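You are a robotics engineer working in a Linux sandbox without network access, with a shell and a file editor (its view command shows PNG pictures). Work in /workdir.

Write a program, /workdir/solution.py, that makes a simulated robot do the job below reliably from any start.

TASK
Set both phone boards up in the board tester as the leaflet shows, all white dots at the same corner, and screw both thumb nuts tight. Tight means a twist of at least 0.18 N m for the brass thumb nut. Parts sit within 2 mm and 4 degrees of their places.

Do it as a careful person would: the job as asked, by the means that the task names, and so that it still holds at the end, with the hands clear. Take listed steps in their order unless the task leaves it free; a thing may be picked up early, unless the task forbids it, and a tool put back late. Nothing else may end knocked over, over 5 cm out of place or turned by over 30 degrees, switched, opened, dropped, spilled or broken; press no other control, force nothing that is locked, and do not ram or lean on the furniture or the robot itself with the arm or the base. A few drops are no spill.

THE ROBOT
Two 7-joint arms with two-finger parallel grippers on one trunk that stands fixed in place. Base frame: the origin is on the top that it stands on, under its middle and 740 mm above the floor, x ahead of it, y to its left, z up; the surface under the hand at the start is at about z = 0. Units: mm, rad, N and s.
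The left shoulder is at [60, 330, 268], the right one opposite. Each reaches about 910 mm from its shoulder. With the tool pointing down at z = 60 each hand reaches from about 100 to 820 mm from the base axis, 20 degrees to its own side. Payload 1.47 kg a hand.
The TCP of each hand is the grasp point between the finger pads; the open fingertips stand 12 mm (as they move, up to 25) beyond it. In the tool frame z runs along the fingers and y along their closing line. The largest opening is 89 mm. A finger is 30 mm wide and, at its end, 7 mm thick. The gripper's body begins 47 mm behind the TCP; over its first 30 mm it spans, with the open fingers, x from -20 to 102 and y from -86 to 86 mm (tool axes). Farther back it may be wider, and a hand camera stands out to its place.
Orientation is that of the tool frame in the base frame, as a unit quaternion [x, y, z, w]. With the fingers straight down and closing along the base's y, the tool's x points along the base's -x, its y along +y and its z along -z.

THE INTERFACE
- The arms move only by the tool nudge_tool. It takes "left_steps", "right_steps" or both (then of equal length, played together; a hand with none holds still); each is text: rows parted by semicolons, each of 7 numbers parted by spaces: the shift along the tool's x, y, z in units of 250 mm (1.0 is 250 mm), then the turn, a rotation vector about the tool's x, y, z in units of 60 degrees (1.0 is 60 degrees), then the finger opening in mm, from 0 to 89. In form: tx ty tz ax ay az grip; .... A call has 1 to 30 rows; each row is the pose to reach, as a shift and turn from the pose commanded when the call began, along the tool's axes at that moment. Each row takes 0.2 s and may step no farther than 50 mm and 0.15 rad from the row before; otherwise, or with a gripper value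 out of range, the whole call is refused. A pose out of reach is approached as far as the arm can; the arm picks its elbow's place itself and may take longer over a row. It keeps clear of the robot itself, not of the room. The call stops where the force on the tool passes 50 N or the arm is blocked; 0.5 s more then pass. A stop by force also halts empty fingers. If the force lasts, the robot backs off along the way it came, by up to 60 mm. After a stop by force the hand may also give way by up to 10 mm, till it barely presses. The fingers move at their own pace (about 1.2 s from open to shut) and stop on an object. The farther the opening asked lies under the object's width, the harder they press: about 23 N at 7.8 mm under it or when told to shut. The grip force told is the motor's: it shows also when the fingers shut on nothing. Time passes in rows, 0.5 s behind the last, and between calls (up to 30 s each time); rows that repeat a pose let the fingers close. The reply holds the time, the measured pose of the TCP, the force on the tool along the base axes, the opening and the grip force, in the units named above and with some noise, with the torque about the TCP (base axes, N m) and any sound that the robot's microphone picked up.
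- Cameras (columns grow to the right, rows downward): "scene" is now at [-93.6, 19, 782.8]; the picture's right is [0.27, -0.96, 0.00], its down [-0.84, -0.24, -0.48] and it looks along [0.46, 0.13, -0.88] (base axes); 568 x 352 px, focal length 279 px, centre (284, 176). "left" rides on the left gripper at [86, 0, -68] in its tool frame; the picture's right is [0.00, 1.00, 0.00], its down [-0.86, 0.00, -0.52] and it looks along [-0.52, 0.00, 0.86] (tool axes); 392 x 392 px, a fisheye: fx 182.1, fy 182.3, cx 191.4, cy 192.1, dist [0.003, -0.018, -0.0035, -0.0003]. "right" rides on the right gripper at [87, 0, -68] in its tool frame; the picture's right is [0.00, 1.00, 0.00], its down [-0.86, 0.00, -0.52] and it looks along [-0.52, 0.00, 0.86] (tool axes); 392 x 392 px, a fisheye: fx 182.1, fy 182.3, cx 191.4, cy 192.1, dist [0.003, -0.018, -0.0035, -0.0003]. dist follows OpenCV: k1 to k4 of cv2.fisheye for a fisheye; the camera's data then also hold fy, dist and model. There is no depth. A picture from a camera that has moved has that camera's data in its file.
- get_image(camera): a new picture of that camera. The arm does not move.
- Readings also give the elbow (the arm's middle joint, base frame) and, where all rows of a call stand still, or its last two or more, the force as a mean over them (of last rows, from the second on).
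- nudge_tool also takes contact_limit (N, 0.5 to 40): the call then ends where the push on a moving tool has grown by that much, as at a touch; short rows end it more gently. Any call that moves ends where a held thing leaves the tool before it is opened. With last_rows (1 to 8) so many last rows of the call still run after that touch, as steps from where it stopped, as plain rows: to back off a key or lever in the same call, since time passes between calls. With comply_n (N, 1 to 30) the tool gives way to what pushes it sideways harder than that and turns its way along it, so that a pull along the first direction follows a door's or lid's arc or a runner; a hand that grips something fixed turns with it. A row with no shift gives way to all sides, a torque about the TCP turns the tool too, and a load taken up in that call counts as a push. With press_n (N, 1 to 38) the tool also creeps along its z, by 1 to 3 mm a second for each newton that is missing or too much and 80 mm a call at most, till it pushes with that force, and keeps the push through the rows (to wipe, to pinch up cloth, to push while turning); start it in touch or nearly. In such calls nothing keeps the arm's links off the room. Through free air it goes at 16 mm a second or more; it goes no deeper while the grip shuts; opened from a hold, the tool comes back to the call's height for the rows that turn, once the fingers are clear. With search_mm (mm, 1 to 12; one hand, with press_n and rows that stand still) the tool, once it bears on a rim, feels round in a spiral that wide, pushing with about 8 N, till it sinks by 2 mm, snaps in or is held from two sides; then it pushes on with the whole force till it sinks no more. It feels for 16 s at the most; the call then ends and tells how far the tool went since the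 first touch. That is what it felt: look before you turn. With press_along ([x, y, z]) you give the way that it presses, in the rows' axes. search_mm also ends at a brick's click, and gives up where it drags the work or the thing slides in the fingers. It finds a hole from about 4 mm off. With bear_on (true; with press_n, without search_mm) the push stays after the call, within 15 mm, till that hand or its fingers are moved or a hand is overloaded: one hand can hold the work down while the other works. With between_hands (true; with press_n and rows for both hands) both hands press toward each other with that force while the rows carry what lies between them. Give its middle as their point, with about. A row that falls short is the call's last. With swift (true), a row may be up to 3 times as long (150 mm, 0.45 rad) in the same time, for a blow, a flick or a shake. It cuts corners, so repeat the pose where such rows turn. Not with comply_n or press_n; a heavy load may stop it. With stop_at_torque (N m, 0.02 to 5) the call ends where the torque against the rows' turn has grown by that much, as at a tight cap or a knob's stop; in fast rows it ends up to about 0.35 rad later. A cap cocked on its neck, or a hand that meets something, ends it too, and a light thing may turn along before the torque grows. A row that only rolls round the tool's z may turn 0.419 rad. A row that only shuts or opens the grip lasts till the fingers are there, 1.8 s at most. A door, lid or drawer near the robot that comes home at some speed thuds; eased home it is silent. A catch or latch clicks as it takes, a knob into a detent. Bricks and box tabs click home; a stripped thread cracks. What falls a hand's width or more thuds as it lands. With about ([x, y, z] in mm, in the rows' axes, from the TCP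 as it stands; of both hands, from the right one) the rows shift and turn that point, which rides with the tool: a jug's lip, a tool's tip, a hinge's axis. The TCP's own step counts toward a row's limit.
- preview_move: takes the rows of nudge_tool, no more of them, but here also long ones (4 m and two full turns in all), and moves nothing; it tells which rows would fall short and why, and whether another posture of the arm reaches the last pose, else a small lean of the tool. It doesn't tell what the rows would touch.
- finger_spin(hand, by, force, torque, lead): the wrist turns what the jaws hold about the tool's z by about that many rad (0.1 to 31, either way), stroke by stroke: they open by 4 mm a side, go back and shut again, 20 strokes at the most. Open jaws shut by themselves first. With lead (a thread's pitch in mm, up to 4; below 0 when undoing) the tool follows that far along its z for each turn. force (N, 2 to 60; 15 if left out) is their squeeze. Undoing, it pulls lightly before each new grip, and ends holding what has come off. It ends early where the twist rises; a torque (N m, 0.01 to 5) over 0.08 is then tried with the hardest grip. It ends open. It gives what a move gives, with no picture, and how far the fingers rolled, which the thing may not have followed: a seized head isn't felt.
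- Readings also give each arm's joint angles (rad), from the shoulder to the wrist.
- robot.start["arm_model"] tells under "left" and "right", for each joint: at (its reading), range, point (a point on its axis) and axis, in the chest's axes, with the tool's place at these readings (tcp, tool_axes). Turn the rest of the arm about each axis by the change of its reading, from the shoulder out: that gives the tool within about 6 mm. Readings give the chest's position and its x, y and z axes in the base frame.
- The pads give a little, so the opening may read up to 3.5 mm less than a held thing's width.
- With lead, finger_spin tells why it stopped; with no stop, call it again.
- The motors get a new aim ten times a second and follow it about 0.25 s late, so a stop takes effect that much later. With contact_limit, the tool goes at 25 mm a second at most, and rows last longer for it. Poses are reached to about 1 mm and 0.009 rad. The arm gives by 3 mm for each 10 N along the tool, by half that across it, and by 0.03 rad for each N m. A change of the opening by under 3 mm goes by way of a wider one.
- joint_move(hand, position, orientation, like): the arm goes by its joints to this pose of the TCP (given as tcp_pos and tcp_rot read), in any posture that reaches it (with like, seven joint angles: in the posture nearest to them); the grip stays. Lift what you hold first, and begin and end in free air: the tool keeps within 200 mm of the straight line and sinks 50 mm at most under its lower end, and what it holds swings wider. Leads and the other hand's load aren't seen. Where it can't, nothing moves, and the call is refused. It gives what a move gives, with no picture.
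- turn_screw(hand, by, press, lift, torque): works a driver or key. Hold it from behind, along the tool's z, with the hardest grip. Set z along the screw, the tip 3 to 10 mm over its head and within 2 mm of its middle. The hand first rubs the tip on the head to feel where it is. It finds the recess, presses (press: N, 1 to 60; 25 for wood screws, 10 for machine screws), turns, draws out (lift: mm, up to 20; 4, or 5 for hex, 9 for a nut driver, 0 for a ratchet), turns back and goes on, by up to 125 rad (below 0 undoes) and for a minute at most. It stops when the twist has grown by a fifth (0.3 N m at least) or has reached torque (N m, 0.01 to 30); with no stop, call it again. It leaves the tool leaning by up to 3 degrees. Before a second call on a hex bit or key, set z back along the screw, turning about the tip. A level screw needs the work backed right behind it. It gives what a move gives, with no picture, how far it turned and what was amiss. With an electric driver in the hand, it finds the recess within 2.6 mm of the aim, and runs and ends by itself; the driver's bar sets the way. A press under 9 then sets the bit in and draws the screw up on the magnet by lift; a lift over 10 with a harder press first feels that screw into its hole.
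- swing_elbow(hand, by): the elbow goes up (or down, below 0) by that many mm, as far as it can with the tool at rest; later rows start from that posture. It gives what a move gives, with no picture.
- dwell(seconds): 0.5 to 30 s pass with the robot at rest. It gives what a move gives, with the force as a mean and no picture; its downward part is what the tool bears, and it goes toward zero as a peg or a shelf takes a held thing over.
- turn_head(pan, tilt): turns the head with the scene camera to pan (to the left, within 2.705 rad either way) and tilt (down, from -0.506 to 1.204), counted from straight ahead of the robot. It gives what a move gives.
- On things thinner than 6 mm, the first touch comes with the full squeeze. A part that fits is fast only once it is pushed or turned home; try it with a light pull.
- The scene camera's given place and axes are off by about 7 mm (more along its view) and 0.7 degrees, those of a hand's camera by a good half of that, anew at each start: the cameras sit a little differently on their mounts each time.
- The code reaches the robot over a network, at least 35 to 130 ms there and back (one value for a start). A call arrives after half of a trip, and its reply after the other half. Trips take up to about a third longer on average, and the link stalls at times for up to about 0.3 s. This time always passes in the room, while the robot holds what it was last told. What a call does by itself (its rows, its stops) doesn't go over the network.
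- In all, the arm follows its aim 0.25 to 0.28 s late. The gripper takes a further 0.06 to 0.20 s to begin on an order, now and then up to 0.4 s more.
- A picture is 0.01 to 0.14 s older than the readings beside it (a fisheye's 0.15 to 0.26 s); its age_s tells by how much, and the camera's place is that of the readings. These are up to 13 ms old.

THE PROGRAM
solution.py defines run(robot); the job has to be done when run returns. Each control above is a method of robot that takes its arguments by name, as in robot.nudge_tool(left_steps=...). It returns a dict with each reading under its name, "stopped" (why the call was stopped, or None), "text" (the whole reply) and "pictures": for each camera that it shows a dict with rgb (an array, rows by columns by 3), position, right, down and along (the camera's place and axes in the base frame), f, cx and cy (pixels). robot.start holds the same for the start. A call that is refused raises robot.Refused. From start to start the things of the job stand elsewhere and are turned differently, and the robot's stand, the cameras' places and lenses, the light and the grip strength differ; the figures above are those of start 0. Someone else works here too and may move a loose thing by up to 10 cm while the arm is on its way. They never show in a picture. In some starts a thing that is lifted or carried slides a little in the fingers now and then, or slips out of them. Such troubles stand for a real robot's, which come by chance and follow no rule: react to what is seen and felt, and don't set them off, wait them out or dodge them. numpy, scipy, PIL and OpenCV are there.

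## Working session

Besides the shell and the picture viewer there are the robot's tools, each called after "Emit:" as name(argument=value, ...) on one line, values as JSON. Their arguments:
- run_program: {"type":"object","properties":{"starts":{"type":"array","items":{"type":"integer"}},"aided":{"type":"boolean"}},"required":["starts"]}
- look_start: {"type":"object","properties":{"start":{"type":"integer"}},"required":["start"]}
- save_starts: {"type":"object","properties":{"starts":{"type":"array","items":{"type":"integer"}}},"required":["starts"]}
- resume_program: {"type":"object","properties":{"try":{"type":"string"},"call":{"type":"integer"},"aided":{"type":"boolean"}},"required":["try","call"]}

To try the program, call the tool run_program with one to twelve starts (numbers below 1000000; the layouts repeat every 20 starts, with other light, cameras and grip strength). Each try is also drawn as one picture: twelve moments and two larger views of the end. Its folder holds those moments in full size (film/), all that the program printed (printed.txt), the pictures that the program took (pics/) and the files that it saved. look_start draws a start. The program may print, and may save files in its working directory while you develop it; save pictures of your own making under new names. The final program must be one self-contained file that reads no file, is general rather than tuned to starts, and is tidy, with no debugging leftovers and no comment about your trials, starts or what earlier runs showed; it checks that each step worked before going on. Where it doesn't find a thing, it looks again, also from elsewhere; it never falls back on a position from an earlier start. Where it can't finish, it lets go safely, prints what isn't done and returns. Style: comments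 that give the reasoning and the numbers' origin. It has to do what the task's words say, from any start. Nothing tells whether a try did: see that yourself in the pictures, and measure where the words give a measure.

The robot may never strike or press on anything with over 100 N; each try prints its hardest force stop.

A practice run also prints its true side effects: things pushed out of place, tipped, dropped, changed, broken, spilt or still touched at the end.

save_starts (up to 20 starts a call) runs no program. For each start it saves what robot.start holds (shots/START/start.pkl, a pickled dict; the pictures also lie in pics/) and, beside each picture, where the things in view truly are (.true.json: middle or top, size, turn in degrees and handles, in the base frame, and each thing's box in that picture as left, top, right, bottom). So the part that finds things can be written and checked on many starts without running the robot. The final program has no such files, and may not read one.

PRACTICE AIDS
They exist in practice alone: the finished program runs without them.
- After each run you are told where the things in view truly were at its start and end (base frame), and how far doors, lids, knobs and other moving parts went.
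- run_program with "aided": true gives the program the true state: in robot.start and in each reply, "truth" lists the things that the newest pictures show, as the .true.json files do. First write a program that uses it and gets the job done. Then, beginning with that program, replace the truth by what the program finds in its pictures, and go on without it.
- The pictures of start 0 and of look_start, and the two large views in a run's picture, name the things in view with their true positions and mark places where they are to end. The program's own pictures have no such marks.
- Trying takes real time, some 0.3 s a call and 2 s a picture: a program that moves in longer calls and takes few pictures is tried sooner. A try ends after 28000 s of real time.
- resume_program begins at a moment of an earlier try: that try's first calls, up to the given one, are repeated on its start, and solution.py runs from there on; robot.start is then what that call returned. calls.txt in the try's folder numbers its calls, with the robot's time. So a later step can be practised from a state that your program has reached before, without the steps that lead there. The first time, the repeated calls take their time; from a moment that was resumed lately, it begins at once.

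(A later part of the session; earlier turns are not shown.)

```bash
cd /workdir; cat src/d_job.py; cat tmp/e2.py; cat tmp/lib.py; cat tmp/sv.py
```

```text
# ---------------------------------------------------------------------------- the job

BENCH = (70, 660, -380, 590)    # x and y limits of what the hands can work on
REACH = 700.0                   # from the shoulder, with the fingers down
SUPPORT = {LOCATING: BASE, SIGNAL: LOCATING, PIN: BASE, LOGIC: PIN, PRESSURE: BASE, NUT: BASE}


def grips(shape):
    """(cost, tool pose in the part's frame): across the width, from either end. The
    fingertips end 1 mm over a plate's underside, so that the plate seats first, and 1 mm
    under a board's, so that they hold its whole edge. Off-centre and leaning grips are for a
    plate so near an arm's own foot that the wrist has no room over it."""
    ways = [(0, 0)] if shape.thin else [(x, lean) for x in (0, -22, -44) for lean in (0, 15, 30, 45)]
    for yaw in (0, np.pi):
        for offset, lean in ways:
            z = (-2.5 if shape.thin else 1) + 15 * np.sin(rad(lean))
            tips = tool_pose((offset * np.cos(yaw), 0, z), yaw, (0, rad(lean), 0))
            yield abs(offset) / 8 + lean / 5, tips @ pose((0, 0, -fingertip(shape.width)))


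def viewpoint(arm, tool, where, shape):
    """The hovering pose, turned like this tool pose, that has the camera over the thing:
    from there its outline is a clean silhouette and the fingers hide little of it."""
    camera = apply(inv(where), (tool @ arm.mount)[:3, 3])[:2]
    limit = np.minimum(shape.outline.max(0), (50, 15))
    shift = where[:3, :2] @ (np.clip(camera, -limit, limit) - camera)
    return at_height(shifted(tool, shift), max(HOVER, tool[2, 3] + 25))


class Job:
    def __init__(self, robot):
        self.arms = [Arm(robot, "left"), Arm(robot, "right")]
        self.arm = None
        self.overviews = [arm.view(robot.start["pictures"][arm.side]) for arm in self.arms]
        self.leaflet = None
        self.tester = None
        self.last_seen = {}

    # ------------------------------------------------------------------------ finding

    def locate_leaflet(self, views):
        score, where = max((find_leaflet(view) for view in views), key=lambda item: item[0])
        self.leaflet = where
        for arm in self.arms:
            arm.leaflet = where

    def allowed(self, places):
        """On the bench, and not where the leaflet's own drawings would show."""
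        x, y, _ = np.moveaxis(apply(inv(self.leaflet), places), -1, 0)
        return (~((x > -5) & (np.abs(y) < LEAFLET_HALF + 15 + x))
                & (places[..., 0] > BENCH[0]) & (places[..., 0] < BENCH[1])
                & (places[..., 1] > BENCH[2]) & (places[..., 1] < BENCH[3]))

    def sightings(self, shape):
        if shape in self.last_seen:
            yield self.last_seen[shape]
        found = [item for view in self.overviews
                 for item in spot(view, shape, BENCH, 20, self.allowed)]
        for score, where in sorted(found, key=lambda item: -item[0]):
            if score > 0.25:
                yield where

    def examine(self, view, shape, near):
        x, y, z = near[:3, 3]
        heights = (0,) if shape is BASE else sorted((0, 17, 33), key=lambda h: abs(h - z))
        for height in heights:
            area = (x - 140, x + 140, y - 140, y + 140)
            found = spot(view, shape, area, height + shape.top, self.allowed)
            for _, rough in sorted((item for item in found if item[0] > 0.25), key=lambda item: apart(item[1], near)):
                fit = measure(view, shape, rough)
                if fit.good:
                    return fit.where
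        raise Setback(f"the {shape.name} is not where it was seen")

    # ------------------------------------------------------------------------ the arms

    def park(self, arm):
        rest = tool_pose((300, 480 * arm.sign, 280), np.pi / 2 * -arm.sign)
        if apart(arm.tool, rest) > 30:
            arm.travel(rest)

    def choose(self, options, arms=None):
        """Of options(arm), a list of (cost, tool poses), the cheapest that an arm can do."""
        for arm in arms or self.arms:
            ranked = []
            for cost, poses in options(arm):
                room = min(arm.clearance(item) for item in poses)
                if room < 6 or max(norm(item[:2, 3] - arm.shoulder) for item in poses) > REACH:
                    continue
                twist = max(abs(arm.twist(item)) for item in poses)
                ranked.append((cost + max(30 - room, 0) / 4 + max(twist - 1.9, 0) * 3, poses))
            for _, poses in sorted(ranked, key=lambda item: item[0]):
                if arm is not self.arm:
                    self.park(self.arms[arm is self.arms[0]])
                    self.arm = arm
                if all(arm.route(item) for item in poses):
                    return poses
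        raise Setback("no hand can get there")

    def calibrate(self, rough):
        """Find the camera's true place on the hand from views of the tester from all round."""
        def stations(turn, z):
            def options(arm):
                for lean in (10, 25):
                    for more in (0, -0.5, 0.5, -1, 1):
                        tool = tool_pose(rough[:3, 3], arm.bearing(rough) + turn + more, (0, rad(lean), 0))
                        yield abs(more) * 3 + lean / 10, [at_height(viewpoint(arm, tool, rough, BASE), z)]
            return options
        views = []
        for turn, z in ((1.8, 200), (1.8, HOVER), (0, HOVER), (-1.8, HOVER)):
            station, = self.choose(stations(turn * self.arm.sign, z), [self.arm])
            self.arm.travel(station)
            views.append(self.arm.look())
            if len(views) == 1:
                rough = self.examine(views[0], BASE, rough)
        fit = fit_edges(views, BASE, at_height(rough, 0), FLAT, (8, 5, 3, 2, 1.5, 1.5), calibrate=True)
        if fit.quality < 0.75:
            raise Setback("the views of the tester do not agree")
        self.arm.correction = self.arm.correction @ fit.correction
        self.arm.calibrated = True
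        self.tester = fit.where

    # ------------------------------------------------------------------------ the stack

    def seat(self, shape):
        return self.tester @ pose(shape.seat * UP)

    def measure_support(self, view, shape):
        support = SUPPORT[shape]
        fit = fit_edges([view], support, self.seat(support), ANY_HEIGHT)
        if not fit.good:
            raise Setback(f"the {support.name} is not where it was")
        return fit.where @ pose(-support.seat * UP)

    def close_in(self, shape):
        for where in self.sightings(shape):
            try:
                view = None
                for _ in range(4):
                    def options(arm):
                        for cost, grip in grips(shape):
                            take, put = where @ grip, self.seat(shape) @ grip
                            yield cost, [take, viewpoint(arm, take, where, shape), put, viewpoint(arm, put, self.tester, SUPPORT[shape])]
                    take, station, _, _ = self.choose(options)
                    if view is not None:
                        step = inv(self.arm.tool) @ station
                        if norm(step[:3, 3]) < 25 and norm(turn_of(step)) < 0.25:
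                            return where, take
                    self.arm.travel(station)
                    view = self.arm.look()
                    where = self.last_seen[shape] = self.examine(view, shape, where)
            except Setback:
                continue
        raise Unfinished(f"the {shape.name} was not found")

    def take(self, shape, where, tool):
        arm = self.arm
        arm.grip(shape.width + 14)
        arm.approach(shifted(tool, 14 * UP), 9)
        if arm.feel(tool) and arm.tool[2, 3] > tool[2, 3] + 2.5:
            raise Setback(f"the fingers met something on the way to the {shape.name}")
        arm.grip(shape.width - 8)
        if abs(arm.gap - shape.width + 1) > 3.5:
            raise Setback(f"the fingers did not close on the {shape.name}")
        held = inv(arm.tool) @ where
        arm.rise()
        return held

    def put(self, shape, held):
        arm = self.arm
        arm.travel(viewpoint(arm, self.seat(shape) @ inv(held), self.tester, SUPPORT[shape]))
        view = arm.look()
        fit = measure_held(view, shape, view.tool @ held)
        log('held', desc(inv(view.tool @ held) @ fit.where))
        held = inv(view.tool) @ fit.where
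        view.hide(apply(fit.where, np.vstack([np.c_[shape.outline, np.full(len(shape.outline), z)] for z in (0, shape.top)])))
        stack = self.measure_support(view, shape)
        target = stack @ pose(shape.seat * UP) @ inv(held)
        entry = 3 if shape.thin else POST_TOP - shape.seat
        arm.move(line(arm.tool, at_height(target, arm.tool[2, 3])))
        self.hook(shape, target, entry, held, stack)
        arm.approach(shifted(target, (entry + 3) * UP))
        arm.feel(shifted(target, (entry - 3) * UP))
        arm.feel(at_height(arm.tool, target[2, 3] - 6))
        log('SEAT', shape.name, 'stack z %.2f' % stack[2, 3], 'part at', desc(inv(stack) @ arm.tool @ held))
        arm.grip(shape.width + 10)
        arm.rise()
        arm.grip(OPEN)
        arm.travel(viewpoint(arm, target, stack, SUPPORT[shape]))
        view = arm.look()
        stack = self.measure_support(view, shape)
        fit = fit_edges([view], shape, stack @ pose(shape.seat * UP), ANY_POSE)
        log('CHECK', desc(inv(stack) @ fit.where))

    def hook(self, *a):
        pass

    def run(self):
        self.locate_leaflet(self.overviews)
        self.park(self.arms[1])
        self.calibrate(next(self.sightings(BASE)))
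        for shape in STACK:
            where, tool = self.close_in(shape)
            self.put(shape, self.take(shape, where, tool))


def run(robot):
    Job(robot).run()
def experiment(robot):
    job=Job(robot); job.locate_leaflet(job.overviews); job.park(job.arms[1]); a=job.arm=job.arms[0]
    job.calibrate(next(job.sightings(BASE)))
    def hook(shape,target,entry,held,stack):
        def rep(tag):
            w=inv(stack)@a.tool@held
            log('      ',tag,'part',desc(w),'F',a.reading('wrist_force'),a.reply.get('left_mean force'),'T',a.reading('wrist_torque'))
        for off in [(0,0),(0.8,0),(-0.8,0),(0,0.8),(0,-0.8),(1.4,0),(0,1.4),(-1.4,0),(0,-1.4)]:
            t=shifted(target,stack[:3,:3]@np.array([*off,0.]))
            log('OFFSET',off)
            a.approach(shifted(t,(entry+2)*UP)); rep('hover')
            touched=_feel(a,shifted(a.tool,-10*UP)); rep('feel %s'%touched)
            if touched:
                for k in range(4):
                    a.play([shifted(a.tool,-1*UP)]+[shifted(a.tool,-1*UP)]*2); rep('push')
                    if a.reading('wrist_force')[2]>9: break
            a.rise()
            v=a.look(); f=measure_held(v,shape,v.tool@held); log('   held change',desc(inv(v.tool@held)@f.where))
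        raise Unfinished
    job.hook=hook
    where,tool=job.close_in(LOCATING); job.put(LOCATING,job.take(LOCATING,where,tool))
import pickle, json, sys, time, glob
exec(open('/workdir/src/a_head.py').read()+open('/workdir/src/b_vision.py').read())
np.set_printoptions(precision=2,suppress=True,linewidth=170)
L=json.load(open('/workdir/tmp/layouts.json'))
MOUNT=np.eye(4); MOUNT[:3,:3]=np.array([[0,1,0],[-0.8567,0,-0.5157],[-0.5157,0,0.8567]]).T; MOUNT[:3,3]=[86,0,-68]
def mont(ims, cols):
    ims=list(ims); rows=[]
    while len(ims)%cols: ims.append(np.zeros_like(ims[0]))
    for i in range(0,len(ims),cols): rows.append(np.hstack(ims[i:i+cols]))
    return np.vstack(rows)
def desc(T): return '[%.2f %.2f %.2f] yaw %.2f tilt %.1f'%(*T[:3,3],np.degrees(yaw_of(T)),np.degrees(tilt_of(T)))
def loadv(run,n):
    d=pickle.load(open(glob.glob(f'/workdir/runs/{run}*/v_{n:03d}.pkl')[0],'rb'))
    v=View(d['pic'],d['mount'],d['correction'],d['gap']); v.truth=d.get('truth'); return v
def crop(v,c=None,half=100,size=640):
    c=np.array([191,170.]) if c is None else v.project(np.array(c,float))
    s=size/2/half; M=np.array([[s,0,size/2-c[0]*s],[0,s,size/2-c[1]*s]])
    return cv2.warpAffine(v.lens['rgb'][...,::-1].copy(),M,(size,size),flags=cv2.INTER_CUBIC)
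from lib import *
# sv.py run half n1 n2 ...
run=sys.argv[1]; half=int(sys.argv[2]); ns=[int(a) for a in sys.argv[3:]]
size=640 if len(ns)<=6 else 480
cv2.imwrite('/workdir/tmp/a.png',mont([crop(loadv(run,n),None,half,size) for n in ns],min(len(ns),3 if len(ns)<=6 else 4)))
```

View /workdir/start0/pics/000_scene.png

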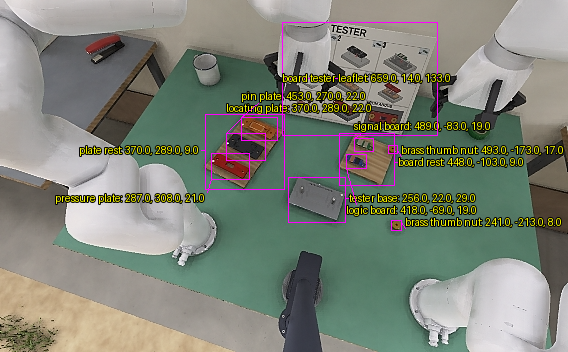

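```bash
cd /workdir; cat runs/009_start0/printed.txt | cut -c1-230; ls runs/009_start0
```

```text
   5.0    spot tester base ['0.86 [250.  22.]', '0.34 [583. 535.]', '0.30 [ 580. -236.]', '0.28 [ 517. -116.]']
   5.0    spot tester base ['0.85 [256.  16.]', '0.32 [610. 535.]', '0.29 [ 526. -140.]', '0.24 [544.  64.]']
  15.1 #8 look 1 left [219.9 18.0 199.6] yaw 44.5 lean [-0.3  9.7] j7 102 elbow z 548
  15.1    spot tester base ['0.86 [260.  26.]']
  15.1    measure tester base [260.17 25.07 -2.56] yaw 84.64 tilt 0.0 q 0.99 n 123 TRUE [256.0, 22.0] yaw 85.0 tilt 0 z [0.0, 58.0] 
  18.2 #13 look 2 left [230.4 20.5 100.7] yaw 46.5 lean [ 0.4 10.1] j7 112 elbow z 561
  23.5 #18 look 3 left [230.6 33.9 100.3] yaw -56.8 lean [-0.   9.9] j7 -4 elbow z 563
  28.4 #23 look 4 left [311.3 20.7 99.9] yaw -159.6 lean [-0. 10.] j7 -122 elbow z 558
  28.4    fit_edges tester base [256.85 22.40 -0.00] yaw 84.75 tilt 0.0 q 0.99 n 492 TRUE [256.0, 22.0] yaw 85.0 tilt 0 z [0.0, 58.0] corr [-0.8   3.34  0.08] [-0.27  0.13 -0.14]
  28.4    spot locating plate ['0.81 [364. 289.]', '0.23 [ 553. -122.]', '0.12 [550.  31.]', '0.11 [427. -44.]']
  28.4    spot locating plate ['0.68 [373. 277.]', '0.17 [610. 460.]', '0.15 [550.  -8.]', '0.13 [424. -74.]']
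  34.0 #31 look 5 left [369.3 324.4 100.0] yaw -99.8 lean [ 0.  -0.2] j7 -90 elbow z 558
  34.0    spot locating plate ['0.87 [370. 287.]', '0.12 [248. 401.]', '0.11 [478. 349.]', '0.10 [304. 175.]']
  34.0    measure locating plate [370.14 288.15 17.13] yaw -102.64 tilt 0.0 q 0.99 n 119 TRUE [370.0, 289.0] yaw -103.0 tilt 0 z [17.0, 26.0] 
  42.3 #40 look 6 left [363.3 253.0 99.4] yaw 77.2 lean [ 0. -0.] j7 85 elbow z 563
  42.3    spot locating plate ['0.88 [370.14 290.15]', '0.11 [482.14 366.15]', '0.10 [260.14 166.15]']
  42.3    measure locating plate [370.03 288.66 16.86] yaw -102.67 tilt 0.0 q 0.95 n 114 TRUE [370.0, 289.0] yaw -103.0 tilt 0 z [17.0, 26.0] 
  44.4   grip 66.0 gap 66.0 force 0.0 F [0.0, 0.7, 0.3] z 99.3
  48.7 #49   approach in 4 calls miss [ 0.07 -0.46 -0.4 ] rot [ 0.07 -0.09 -0.15]
  51.2 #50   feel from [ 0.07 -0.46 13.6 ] free miss [-1.03  0.14  0.5 ] rot [ 0.07 -0.09  0.33] z 41.0 F [0.0, -0.2, 0.8] gap 66.0
  53.1   grip 44.0 gap 52.2 force 22.6 F [-0.5, 0.8, 2.5] z 41.0
  62.1 #57 look 7 left [260.0 57.9 99.4] yaw -94.5 lean [-0.3 -0.7] j7 -44 elbow z 561
  62.1    measure_held locating plate [260.25 59.06 75.03] yaw 85.44 tilt 0.3 q 0.98 n 81 TRUE [260.0, 59.0] yaw 85.0 tilt 0 z [75.0, 85.0] 
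  62.1 held [0.93 -0.18 -0.25] yaw 0.30 tilt 0.1
  62.1    fit_edges tester base [257.20 22.43 -0.01] yaw 84.68 tilt 0.0 q 0.91 n 68 TRUE [256.0, 22.0] yaw 85.0 tilt 0 z [0.0, 58.0] 
  63.0 OFFSET (0, 0)
  67.7 #63   approach in 5 calls miss [-0.09  0.26  0.02] rot [ 0.09 -0.19  0.02]
  67.7        hover part [0.30 0.03 60.02] yaw 0.02 tilt 0.2 F [-0.3, 1.2, -0.9] None T [0.0, -0.01, 0.0]
  69.1        feel True part [0.51 0.22 55.52] yaw 0.02 tilt 0.3 F [0.3, -0.4, -0.2] None T [-0.01, 0.0, -0.01]
  70.3        push part [0.42 0.11 55.32] yaw 0.02 tilt 0.3 F [0.1, 0.6, -0.6] [-0.13, -0.2, -0.11] T [-0.03, -0.01, 0.03]
  71.5        push part [0.01 0.17 54.02] yaw 0.02 tilt 0.3 F [-0.5, 0.1, -1.5] [-0.18, 0.07, -0.91] T [-0.01, -0.01, 0.0]
  72.6        push part [0.01 0.17 53.82] yaw 0.02 tilt 0.3 F [0.6, -0.3, -0.1] [0.08, 0.24, -0.52] T [0.02, 0.0, 0.02]
  73.8        push part [0.22 0.09 52.32] yaw 0.02 tilt 0.3 F [0.8, 0.0, -0.2] [-0.17, -0.09, -0.66] T [0.0, -0.02, -0.02]
  75.5 #71 look 8 left [256.6 20.2 100.2] yaw -95.3 lean [ 0.1 -0.8] j7 -39 elbow z 565
  75.5    measure_held locating plate [257.04 21.36 75.81] yaw 84.75 tilt 0.4 q 0.98 n 81 TRUE [257.0, 22.0] yaw 85.0 tilt 0 z [75.0, 85.0] 
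  75.5    held change [-0.01 -0.02 0.03] yaw 0.03 tilt 0.0
  75.5 OFFSET (0.8, 0)
  84.9 #81   approach in 10 calls miss [0.54 0.06 0.42] rot [0.1  0.13 0.03]
  84.9        hover part [0.95 -0.47 60.42] yaw 0.03 tilt 0.2 F [0.1, 1.3, -0.3] None T [0.0, 0.0, 0.02]
  86.9        feel False part [0.80 0.12 49.62] yaw 0.03 tilt 0.2 F [-0.3, 0.7, -1.5] None T [0.02, -0.02, 0.01]
  88.6 #85 look 9 left [256.8 21.9 100.3] yaw -95.3 lean [-0.4 -0.6] j7 -40 elbow z 567
  88.6    measure_held locating plate [257.01 23.06 75.84] yaw 84.69 tilt 0.3 q 0.98 n 82 TRUE [257.0, 23.0] yaw 85.0 tilt 0 z [76.0, 85.0] 
  88.6    held change [0.04 0.01 -0.05] yaw 0.04 tilt 0.0
  88.6 OFFSET (-0.8, 0)
  93.5 #90   approach in 5 calls miss [ 0.38 -0.04  0.32] rot [0.1  0.13 0.03]
  93.5        hover part [-0.77 -0.33 60.32] yaw 0.03 tilt 0.2 F [0.3, -0.2, -0.6] None T [-0.01, 0.0, 0.01]
  95.0        feel True part [-1.59 -0.91 57.52] yaw -0.14 tilt 0.2 F [0.2, 0.6, 0.0] None T [-0.02, 0.03, 0.0]
  97.0        push part [-2.29 -0.97 57.52] yaw -0.14 tilt 0.2 F [0.4, 0.0, -0.5] [-0.08, 0.43, 0.16] T [0.05, 0.01, 0.0]
  98.1        push part [-1.96 -0.14 57.32] yaw -0.14 tilt 0.2 F [-0.6, -0.1, 3.7] [-0.1, 0.38, 2.86] T [0.0, -0.01, -0.02]
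  99.4        push part [-1.96 -0.14 57.32] yaw -0.14 tilt 0.2 F [-0.7, 1.5, 5.7] [-0.78, 1.19, 5.32] T [0.01, 0.04, -0.01]
 100.6        push part [-2.05 -0.25 57.32] yaw -0.14 tilt 0.2 F [-1.4, 2.4, 7.5] [-1.17, 2.17, 7.75] T [0.0, 0.05, -0.01]
 103.0 #98 look 10 left [257.4 19.7 96.8] yaw -95.3 lean [-0.4 -0.6] j7 -40 elbow z 566
 103.0    measure_held locating plate [257.65 21.00 72.20] yaw 84.75 tilt 0.3 q 0.98 n 81 TRUE [257.0, 21.0] yaw 85.0 tilt 0 z [72.0, 82.0] 
 103.0    held change [0.15 -0.01 -0.21] yaw 0.09 tilt 0.1
 103.0 OFFSET (0, 0.8)
 117.3 #113   approach in 15 calls miss [-0.39 -0.01  0.32] rot [ 0.03  0.22 -0.14]
 117.3        hover part [-0.05 1.28 60.32] yaw -0.14 tilt 0.2 F [0.1, -0.9, -1.0] None T [-0.01, 0.0, -0.02]
 118.7        feel True part [-0.00 0.78 55.92] yaw -0.14 tilt 0.2 F [-0.3, 0.3, -0.7] None T [-0.06, -0.01, -0.01]
 119.9        push part [-0.00 0.78 55.92] yaw -0.14 tilt 0.2 F [0.3, 0.6, -0.4] [0.21, 0.23, -0.36] T [0.0, -0.02, 0.01]
 121.1        push part [0.20 0.80 54.52] yaw -0.14 tilt 0.2 F [0.7, -0.3, -0.8] [0.98, -0.13, -0.88] T [0.02, -0.04, -0.01]
 122.2        push part [0.30 0.81 53.12] yaw -0.14 tilt 0.2 F [0.4, -1.2, -0.4] [0.58, -0.25, -0.59] T [0.02, -0.01, -0.02]
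 123.4        push part [0.09 0.89 52.02] yaw -0.14 tilt 0.2 F [1.2, -0.3, -1.1] [0.56, 0.06, -0.32] T [0.01, -0.07, 0.03]
 125.1 #121 look 11 left [255.1 21.1 100.1] yaw -95.3 lean [-0.4 -0.6] j7 -40 elbow z 564
 125.1    measure_held locating plate [255.36 22.30 75.72] yaw 84.70 tilt 0.3 q 0.98 n 81 TRUE [255.0, 22.0] yaw 85.0 tilt 0 z [75.0, 85.0] 
 125.1    held change [-0.01 -0.02 0.05] yaw 0.08 tilt 0.1
 125.1 OFFSET (0, -0.8)
 129.9 #126   approach in 5 calls miss [-0.39 -0.17  0.32] rot [-0.07 -0.19 -0.14]
 129.9        hover part [-0.23 -0.52 60.32] yaw -0.14 tilt 0.2 F [0.0, -1.2, -1.7] None T [0.01, 0.03, 0.0]
 131.3        feel True part [-0.43 -0.43 56.42] yaw -0.14 tilt 0.2 F [-0.3, -0.2, 0.5] None T [0.0, 0.01, 0.0]
 132.5        push part [-0.44 -0.37 56.42] yaw -0.14 tilt 0.1 F [-0.6, -0.6, -0.9] [-0.26, 0.29, -0.23] T [-0.01, -0.01, -0.03]
 133.7        push part [-0.44 -0.37 56.42] yaw -0.14 tilt 0.1 F [0.0, 0.9, 2.8] [-0.69, 1.59, 2.44] T [0.01, 0.08, 0.0]
 134.8        push part [-0.33 -0.39 56.32] yaw -0.14 tilt 0.2 F [-2.7, 2.9, 5.4] [-3.72, 1.58, 5.71] T [0.06, 0.09, 0.05]
 136.0        push part [-0.33 -0.39 56.22] yaw -0.14 tilt 0.2 F [-4.3, 3.4, 7.3] [-4.36, 2.93, 8.12] T [0.08, 0.15, 0.01]
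 137.7 #134 look 12 left [258.1 20.9 96.3] yaw -95.3 lean [-0.1 -0.5] j7 -40 elbow z 567
 137.7    measure_held locating plate [258.43 22.07 71.89] yaw 84.74 tilt 0.1 q 0.98 n 82 TRUE [258.0, 22.0] yaw 85.0 tilt 0 z [72.0, 81.0] 
 137.7    held change [0.06 -0.01 -0.04] yaw 0.11 tilt 0.0
 137.7 OFFSET (1.4, 0)
 142.5 #139   approach in 5 calls miss [-0.22 -0.43  0.52] rot [-0.07 -0.19 -0.14]
 142.5        hover part [0.92 0.09 60.52] yaw -0.14 tilt 0.2 F [-0.2, -0.4, -1.0] None T [0.02, -0.01, 0.04]
 144.5        feel False part [0.98 0.57 50.22] yaw -0.14 tilt 0.1 F [0.8, 0.2, -0.6] None T [0.01, 0.01, 0.0]
 146.2 #143 look 13 left [257.0 21.6 100.5] yaw -95.4 lean [-0.1 -0.5] j7 -40 elbow z 568
 146.2    measure_held locating plate [257.32 22.69 76.11] yaw 84.72 tilt 0.0 q 0.98 n 82 TRUE [257.0, 23.0] yaw 85.0 tilt 0 z [76.0, 86.0] 
 146.2    held change [0.01 0.00 0.02] yaw 0.10 tilt 0.0
 146.2 OFFSET (0, 1.4)
 160.4 #158   approach in 15 calls miss [ 0.   -0.17  0.42] rot [-0.05  0.3   0.03]
 160.4        hover part [-0.20 1.51 60.42] yaw 0.03 tilt 0.3 F [-0.6, 0.1, -0.1] None T [0.0, -0.02, 0.03]
 162.2        feel True part [0.25 0.94 55.62] yaw -0.14 tilt 0.3 F [0.4, 0.6, 0.1] None T [0.01, -0.01, -0.04]
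 163.3        push part [0.22 0.87 54.82] yaw -0.14 tilt 0.2 F [2.1, 1.0, 0.0] [2.18, 1.23, 0.31] T [0.05, -0.08, -0.05]
 164.5        push part [0.45 0.96 53.62] yaw -0.14 tilt 0.3 F [0.7, 0.0, -1.3] [0.8, 0.2, -0.07] T [0.0, -0.02, -0.08]
 165.7        push part [0.16 0.83 52.42] yaw -0.14 tilt 0.3 F [0.2, 0.3, -0.8] [0.59, 0.15, -0.66] T [-0.01, -0.01, -0.03]
 166.8        push part [0.17 0.74 51.02] yaw 0.03 tilt 0.3 F [0.5, -1.2, -0.5] [0.55, 0.18, -0.36] T [0.01, -0.02, -0.03]
 168.6 #166 look 14 left [255.2 20.7 100.6] yaw -95.3 lean [-0.5 -0.5] j7 -40 elbow z 567
 168.6    measure_held locating plate [255.43 21.85 76.28] yaw 84.81 tilt 0.3 q 0.98 n 82 TRUE [255.0, 22.0] yaw 85.0 tilt 0 z [76.0, 86.0] 
 168.6    held change [-0.02 -0.01 0.06] yaw 0.11 tilt 0.1
 168.6 OFFSET (-1.4, 0)
 173.4 #171   approach in 5 calls miss [-0.06  0.35 -0.18] rot [ 0.09 -0.19  0.02]
 173.4        hover part [-1.01 0.01 59.82] yaw 0.02 tilt 0.2 F [0.0, 0.5, 0.3] None T [0.07, 0.02, 0.02]
 174.7        feel True part [-0.68 0.08 56.62] yaw 0.02 tilt 0.2 F [-0.4, -0.1, 0.1] None T [0.0, -0.03, -0.01]
 175.9        push part [-0.81 0.03 56.62] yaw 0.02 tilt 0.2 F [-0.4, 0.0, -0.9] [-0.14, 0.53, -0.23] T [0.0, -0.02, 0.01]
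 177.1        push part [-0.52 -0.17 56.22] yaw 0.02 tilt 0.3 F [0.0, 1.3, 2.6] [0.43, 1.3, 1.74] T [-0.08, -0.01, -0.03]
 178.2        push part [-0.30 -0.46 56.12] yaw -0.14 tilt 0.3 F [0.8, 1.6, 2.6] [-0.09, 2.2, 2.95] T [-0.06, 0.05, -0.04]
 179.4        push part [-0.20 -0.38 55.92] yaw -0.14 tilt 0.1 F [-1.8, 4.4, 7.8] [-1.58, 4.18, 7.92] T [-0.02, 0.07, -0.05]
 181.1 #179 look 15 left [256.7 20.2 97.6] yaw -95.3 lean [ 0.  -0.7] j7 -39 elbow z 566
 181.1    measure_held locating plate [257.11 21.52 73.07] yaw 84.82 tilt 0.3 q 0.98 n 81 TRUE [257.0, 21.0] yaw 85.0 tilt 0 z [73.0, 83.0] 
 181.1    held change [0.12 -0.02 -0.13] yaw 0.13 tilt 0.1
 181.1 OFFSET (0, -1.4)
 185.9 #184   approach in 5 calls miss [-0.18 -0.01 -0.08] rot [ 0.17 -0.28  0.02]
 185.9        hover part [0.05 -1.33 59.92] yaw 0.02 tilt 0.3 F [0.6, 0.1, -0.5] None T [-0.02, -0.02, 0.04]
 187.4        feel True part [-0.60 -1.49 57.42] yaw 0.02 tilt 0.3 F [-0.8, -0.8, -0.4] None T [-0.04, 0.03, 0.01]
 188.5        push part [-0.24 -1.42 57.42] yaw 0.02 tilt 0.2 F [0.2, 1.1, 2.6] [0.5, -0.42, 2.33] T [-0.11, 0.02, -0.02]
 189.7        push part [-0.23 -1.52 57.32] yaw 0.02 tilt 0.2 F [-1.1, 0.7, 5.6] [-1.37, 1.35, 5.59] T [-0.09, 0.02, -0.05]
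 190.9        push part [-0.29 -1.59 57.32] yaw -0.14 tilt 0.1 F [-2.3, 2.1, 8.0] [-1.59, 2.3, 8.11] T [-0.03, 0.09, 0.01]
 192.0        push part [-0.39 -1.60 57.32] yaw -0.14 tilt 0.1 F [-0.7, 2.4, 7.8] [-1.68, 2.53, 8.31] T [-0.01, 0.1, -0.01]
 193.8 #192 look 16 left [258.2 20.7 96.3] yaw -95.3 lean [-0.4 -0.5] j7 -40 elbow z 566
 193.8    measure_held locating plate [258.45 21.89 71.82] yaw 84.80 tilt 0.3 q 0.98 n 81 TRUE [258.0, 22.0] yaw 85.0 tilt 0 z [72.0, 81.0] 
 193.8    held change [0.07 -0.01 -0.06] yaw 0.13 tilt 0.0
Traceback (most recent call last):
  File "solution.py", line 1043, in run
    try: (experiment if 'experiment' in globals() else _run)(spy)
         ~~~~~~~~~~~~~~~~~~~~~~~~~~~~~~~~~~~~~~~~~~~~~~~~~~~^^^^^
  File "solution.py", line 1066, in experiment
    where,tool=job.close_in(LOCATING); job.put(LOCATING,job.take(LOCATING,where,tool))
                                       ~~~~~~~^^^^^^^^^^^^^^^^^^^^^^^^^^^^^^^^^^^^^^^^
  File "solution.py", line 935, in put
    self.hook(shape, target, entry, held, stack)
    ~~~~~~~~~^^^^^^^^^^^^^^^^^^^^^^^^^^^^^^^^^^^
  File "solution.py", line 1064, in hook
    raise Unfinished
<run_path>.Unfinished

 193.8 END real 254 s, calls 192, looks 16
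calls.txt
film
film.png
pics
printed.txt
solution.py
v_001.pkl
v_002.pkl
v_003.pkl
v_004.pkl
v_005.pkl
v_006.pkl
v_007.pkl
v_008.pkl
v_009.pkl
v_010.pkl
v_011.pkl
v_012.pkl
v_013.pkl
v_014.pkl
v_015.pkl
v_016.pkl
```

```bash
cd /workdir; ls runs/004_start0 runs/007_start0 runs/008_start0 | head -80; cut -c1-200 runs/008_start0/printed.txt | head -120
```

```text
runs/004_start0:
calls.txt
film
film.png
pics
printed.txt
solution.py
v_base_0.pkl
v_base_1.pkl
v_base_2.pkl
v_base_3.pkl
v_base_4.pkl
v_loc_0.pkl
v_loc_1.pkl
v_loc_2.pkl
v_loc_3.pkl
v_loc_4.pkl
v_logic_0.pkl
v_logic_1.pkl
v_logic_2.pkl
v_logic_3.pkl
v_logic_4.pkl
v_pin_0.pkl
v_pin_1.pkl
v_pin_2.pkl
v_pin_3.pkl
v_pin_4.pkl
v_press_0.pkl
v_press_1.pkl
v_press_2.pkl
v_press_3.pkl
v_press_4.pkl
v_sig_0.pkl
v_sig_1.pkl
v_sig_2.pkl
v_sig_3.pkl
v_sig_4.pkl

runs/007_start0:
calls.txt
film
film.png
pics
printed.txt
solution.py
v_001.pkl
v_002.pkl
v_003.pkl
v_004.pkl
v_005.pkl
v_006.pkl
v_007.pkl
v_008.pkl
v_009.pkl
v_010.pkl
v_011.pkl
v_012.pkl
v_013.pkl
v_014.pkl
v_015.pkl

runs/008_start0:
calls.txt
film
film.png
pics
printed.txt
solution.py
   5.1 start [374.4 114.8 306.1] yaw 180.0 lean [0. 0.] J [  60.  -21.  -22.  123.   -8.   76. -138.] elbow z 558.8
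   5.1 swing [374.4 114.8 306.1] yaw 180.0 lean [0. 0.] J [  60.  -21.  -22.  123.   -8.   76. -138.] elbow z 558.8
   7.8 at base [255.3 22.0 120.4] yaw -168.5 lean [-0.1  0.1] J [  66.  -10.   -8.  147.   -2.   43. -109.] elbow z 567.2
   7.8 swing [255.6 22.4 120.7] yaw -168.6 lean [0.1 0.2] J [  66.  -11.   -8.  148.   -2.   43. -110.] elbow z 567.2
  12.6 rolled [256.4 22.1 118.6] yaw -57.0 lean [ 0.1 -0.2] J [ 53. -10.   5. 147.   1.  43.  -0.] elbow z 567.3
  12.6 swing [256.5 22.2 118.6] yaw -57.2 lean [ 0.1 -0.2] J [ 53. -10.   5. 147.   1.  43.  -0.] elbow z 567.3
  15.4 far [480.3 -80.0 121.5] yaw -91.7 lean [ 0.1 -0.1] J [ 45.  28.  -1.  96.   1.  55. -48.] elbow z 501.3
  15.4 swing [479.9 -79.7 121.6] yaw -91.6 lean [ 0.2 -0.1] J [ 45.  28.  -1.  97.   1.  55. -47.] elbow z 500.3
  22.6 back [256.5 22.2 120.2] yaw 85.9 lean [-0.2  0. ] J [ 66. -10.  -8. 147.  -2.  43. 145.] elbow z 567.4
  22.6 swing [256.6 22.1 120.2] yaw 85.7 lean [0. 0.] J [ 66. -10.  -8. 147.  -2.  43. 145.] elbow z 564.3
  26.4 near [284.5 308.0 120.0] yaw 80.6 lean [ 0.1 -0.2] J [ 34. -50. -32. 171. -29.  58. 108.] elbow z 490.6
  26.4 swing [284.8 308.1 121.1] yaw 80.6 lean [ 0.1 -0.2] J [ 21. -46. -19. 171. -16.  55.  98.] elbow z 505.9
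  34.8 far [479.5 -80.7 118.9] yaw -91.1 lean [-0.2 -0.1] J [ 53.  29. -10.  96.   6.  56. -51.] elbow z 496.7
  34.8 swing [479.3 -80.4 119.1] yaw -91.1 lean [-0.3  0. ] J [ 53.  29. -10.  96.   6.  55. -51.] elbow z 497.7
  38.4 base [258.1 21.6 120.2] yaw -91.8 lean [0.  0.3] J [ 61. -10.  -4. 147.  -1.  43. -34.] elbow z 565.8
  38.4 swing [258.2 21.6 120.2] yaw -91.8 lean [0.  0.3] J [ 61. -10.  -4. 147.  -1.  43. -34.] elbow z 565.8
  41.4 hold [0. 0. 0.] [0. 0. 0.] [ 61.02 -10.2   -3.9  147.42  -0.8   42.51 -33.98]
  42.2 hold [0.  0.  0.1] [0. 0. 0.] [ 61.02 -10.2   -3.9  147.42  -0.8   42.51 -33.98]
  43.0 hold [0.  0.  0.1] [0. 0. 0.] [ 61.02 -10.2   -3.9  147.42  -0.8   42.51 -33.98]
  43.8 hold [0.  0.  0.1] [0. 0. 0.] [ 61.02 -10.2   -3.9  147.42  -0.8   42.51 -33.98]
  46.6 longhold [0.  0.  0.1] [0. 0. 0.] [ 61.02 -10.2   -3.9  147.42  -0.8   42.51 -33.98]
  49.4 longhold [0.  0.  0.1] [0. 0. 0.] [ 61.02 -10.2   -3.9  147.42  -0.8   42.51 -33.98]
  52.1 longhold [0.  0.  0.1] [0. 0. 0.] [ 61.02 -10.2   -3.9  147.42  -0.8   42.51 -33.98]
  53.1 down3 [-0.8 -0.6 -0.4] [0. 0. 0.] [ 61.08  -9.68  -3.78 147.59  -0.69  41.83 -33.92]
  54.1 down3 [-0.7 -0.5 -0.6] [0. 0. 0.] [ 61.08  -9.22  -3.72 147.82  -0.69  41.2  -33.92]
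  55.0 down3 [-1.1 -0.3 -1. ] [0. 0. 0.] [ 61.02  -8.82  -3.72 147.99  -0.69  40.62 -33.92]
  56.0 down3 [-0.8 -0.3 -0.7] [0. 0. 0.] [ 61.02  -8.42  -3.72 148.22  -0.57  39.99 -33.92]
  57.0 down3 [-0.8 -0.5 -0.8] [0. 0. 0.] [ 61.02  -8.02  -3.72 148.4   -0.57  39.3  -33.98]
  58.0 down3 [-1.  -0.2 -0.7] [0. 0. 0.] [ 61.02  -7.62  -3.72 148.63  -0.52  38.79 -33.98]
  59.0 down3 [-1.1 -0.1 -0.7] [0. 0. 0.] [ 61.02  -7.22  -3.72 148.68  -0.52  38.22 -33.98]
  60.0 down3 [-1.  -0.2 -1.3] [0. 0. 0.] [ 60.91  -6.59  -3.61 148.91  -0.52  37.47 -34.09]
  60.7 x.3 [-1.3 -0.2 -1.2] [0. 0. 0.] [ 61.02  -6.59  -3.61 148.91  -0.52  37.47 -34.09]
  61.5 x.3 [-1.6 -0.3 -1.2] [0. 0. 0.] [ 61.02  -6.59  -3.61 148.91  -0.52  37.47 -34.09]
  62.2 x.3 [-0.8  0.3 -1.3] [0. 0. 0.] [ 60.91  -6.59  -3.72 148.91  -0.52  37.41 -34.21]
  63.0 x.3 [-1.2  0.2 -1.3] [0. 0. 0.] [ 60.91  -6.59  -3.72 148.91  -0.52  37.41 -34.21]
  63.8 x.3 [-1.5  0.2 -1.3] [0. 0. 0.] [ 60.91  -6.59  -3.72 148.91  -0.52  37.41 -34.21]
  64.6 x.3 [-1.8  0.2 -1.3] [0. 0. 0.] [ 60.91  -6.59  -3.72 148.91  -0.52  37.41 -34.21]
  65.3 x.3 [-1.4  0.5 -1.1] [0. 0. 0.] [ 60.79  -6.47  -3.78 148.8   -0.52  37.41 -34.38]
  66.3 x.3 [-1.7  0.2 -0.8] [0. 0. 0.] [ 60.79  -6.47  -3.78 148.68  -0.52  37.47 -34.38]
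  67.0 y-.3 [-1.6  0.5 -0.7] [0. 0. 0.] [ 60.79  -6.47  -3.78 148.68  -0.52  37.47 -34.38]
  67.8 y-.3 [-1.1 -0.5 -0.7] [0. 0. 0.] [ 60.79  -6.3   -3.72 148.51  -0.4   37.47 -34.32]
  68.6 y-.3 [-1.2  0.  -0.8] [0. 0. 0.] [ 60.79  -6.3   -3.72 148.51  -0.4   37.47 -34.32]
  69.3 y-.3 [-1.1  0.3 -0.8] [0. 0. 0.] [ 60.79  -6.3   -3.72 148.51  -0.4   37.47 -34.32]
  70.2 y-.3 [-0.8 -0.6 -0.7] [0. 0. 0.] [ 60.79  -6.19  -3.72 148.28  -0.4   37.47 -34.32]
  71.0 y-.3 [-0.8 -0.2 -0.8] [0. 0. 0.] [ 60.79  -6.19  -3.72 148.4   -0.4   37.47 -34.32]
  71.8 y-.3 [-0.8  0.1 -0.8] [0. 0. 0.] [ 60.79  -6.19  -3.72 148.4   -0.4   37.47 -34.32]
  72.6 y-.3 [-0.8  0.4 -0.8] [0. 0. 0.] [ 60.79  -6.19  -3.72 148.4   -0.4   37.47 -34.32]
  73.5 up3 [-0.8 -0.2 -0.2] [0. 0. 0.] [ 60.79  -6.47  -3.61 147.99  -0.4   38.22 -34.21]
  74.5 up3 [-0.8 -0.1 -0.4] [0. 0. 0.] [ 60.79  -6.99  -3.61 147.88  -0.52  38.79 -34.21]
  75.5 up3 [-1.  -0.3 -0.8] [0. 0. 0.] [ 60.68  -7.39  -3.61 147.82  -0.52  39.3  -34.21]
  76.4 up3 [-1.  -0.3 -0.2] [0. 0. 0.] [ 60.68  -7.91  -3.5  147.59  -0.52  39.99 -34.21]
  77.6 feel1.5 [-0.9 -0.3  0.3] [0. 0. 0.] [ 60.68  -7.68  -3.5  147.59  -0.52  39.82 -34.21]
  78.8 feel1.5 [-2.1 -0.6 -0.4] [0. 0. 0.] [ 60.79  -7.51  -3.38 147.82  -0.52  39.42 -33.98]
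  80.0 feel1.5 [-1.4 -0.5 -0.3] [0. 0. 0.] [ 60.68  -7.22  -3.38 147.82  -0.52  39.08 -34.09]
  81.3 feel1.5 [-1.5 -0.3  0.1] [0. 0. 0.] [ 60.68  -7.1   -3.38 147.88  -0.4   38.9  -34.09]
  82.4 feel1.5 [-1.7 -0.4 -0.9] [0. 0. 0.] [ 60.68  -6.7   -3.38 147.99  -0.4   38.5  -34.09]
  83.6 feel1.5 [-1.6 -0.5 -0.5] [0. 0. 0.] [ 60.68  -6.59  -3.38 148.11  -0.4   38.27 -34.21]
  84.8 feel1.5 [-1.4 -0.5 -1. ] [0. 0. 0.] [ 60.68  -6.3   -3.38 148.22  -0.4   37.82 -34.21]
  86.0 feel1.5 [-1.5 -0.4 -0.3] [0. 0. 0.] [ 60.68  -6.07  -3.38 148.22  -0.4   37.59 -34.21]
  87.7 wiggle [-1.2 -0.8 -0.3] [0. 0. 0.] [ 60.62  -6.07  -3.32 148.22  -0.29  37.59 -34.21]
  89.5 wiggle [-1.5 -0.7 -0.5] [0. 0. 0.] [ 60.5   -6.07  -3.21 148.22  -0.29  37.59 -34.21]
  91.3 wiggle [-1.  -0.2 -0.5] [0. 0. 0.] [ 60.28  -6.07  -3.09 148.22  -0.29  37.59 -34.38]
  93.0 wiggle [-1.7 -0.8 -0.5] [0. 0. 0.] [ 60.28  -6.07  -2.92 148.22  -0.29  37.59 -34.21]
  95.6 dwell [-1.7 -0.8 -0.5] [0. 0. 0.] [ 60.28  -6.07  -2.92 148.22  -0.29  37.59 -34.21]
  98.1 dwell [-1.7 -0.8 -0.6] [0. 0. 0.] [ 60.28  -6.07  -2.92 148.22  -0.29  37.59 -34.21]
 100.8 dwell [-1.7 -0.8 -0.5] [0. 0. 0.] [ 60.28  -6.07  -2.92 148.22  -0.29  37.59 -34.21]
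 102.8 high [330.1 -99.8 328.8] yaw -57.1 lean [ 0.2 -0.1] J [57.  6.  1. 93. -0. 81.  1.] elbow z 552.7
 105.3 out [415.6 -209.3 330.1] yaw -57.1 lean [ 0.2 -0.1] J [ 56.  53.   2.  20.  -2. 107.  -0.] elbow z 403.7
 106.1 out [415.7 -210.4 329.5] yaw -57.1 lean [ 0.3 -0. ] J [ 56.  53.   2.  21.  -2. 107.  -0.] elbow z 405.3
 108.6 back [317.1 -110.0 329.0] yaw -57.1 lean [0.2 0. ] J [58.  6.  2. 93. -1. 81.  3.] elbow z 550.6
 111.2 back [118.0 90.6 328.9] yaw -57.1 lean [0.3 0.1] J [ 64. -47.   8. 138.   5.  89.  12.] elbow z 505.9
 111.2 END real 98 s, calls 67, looks 0
```

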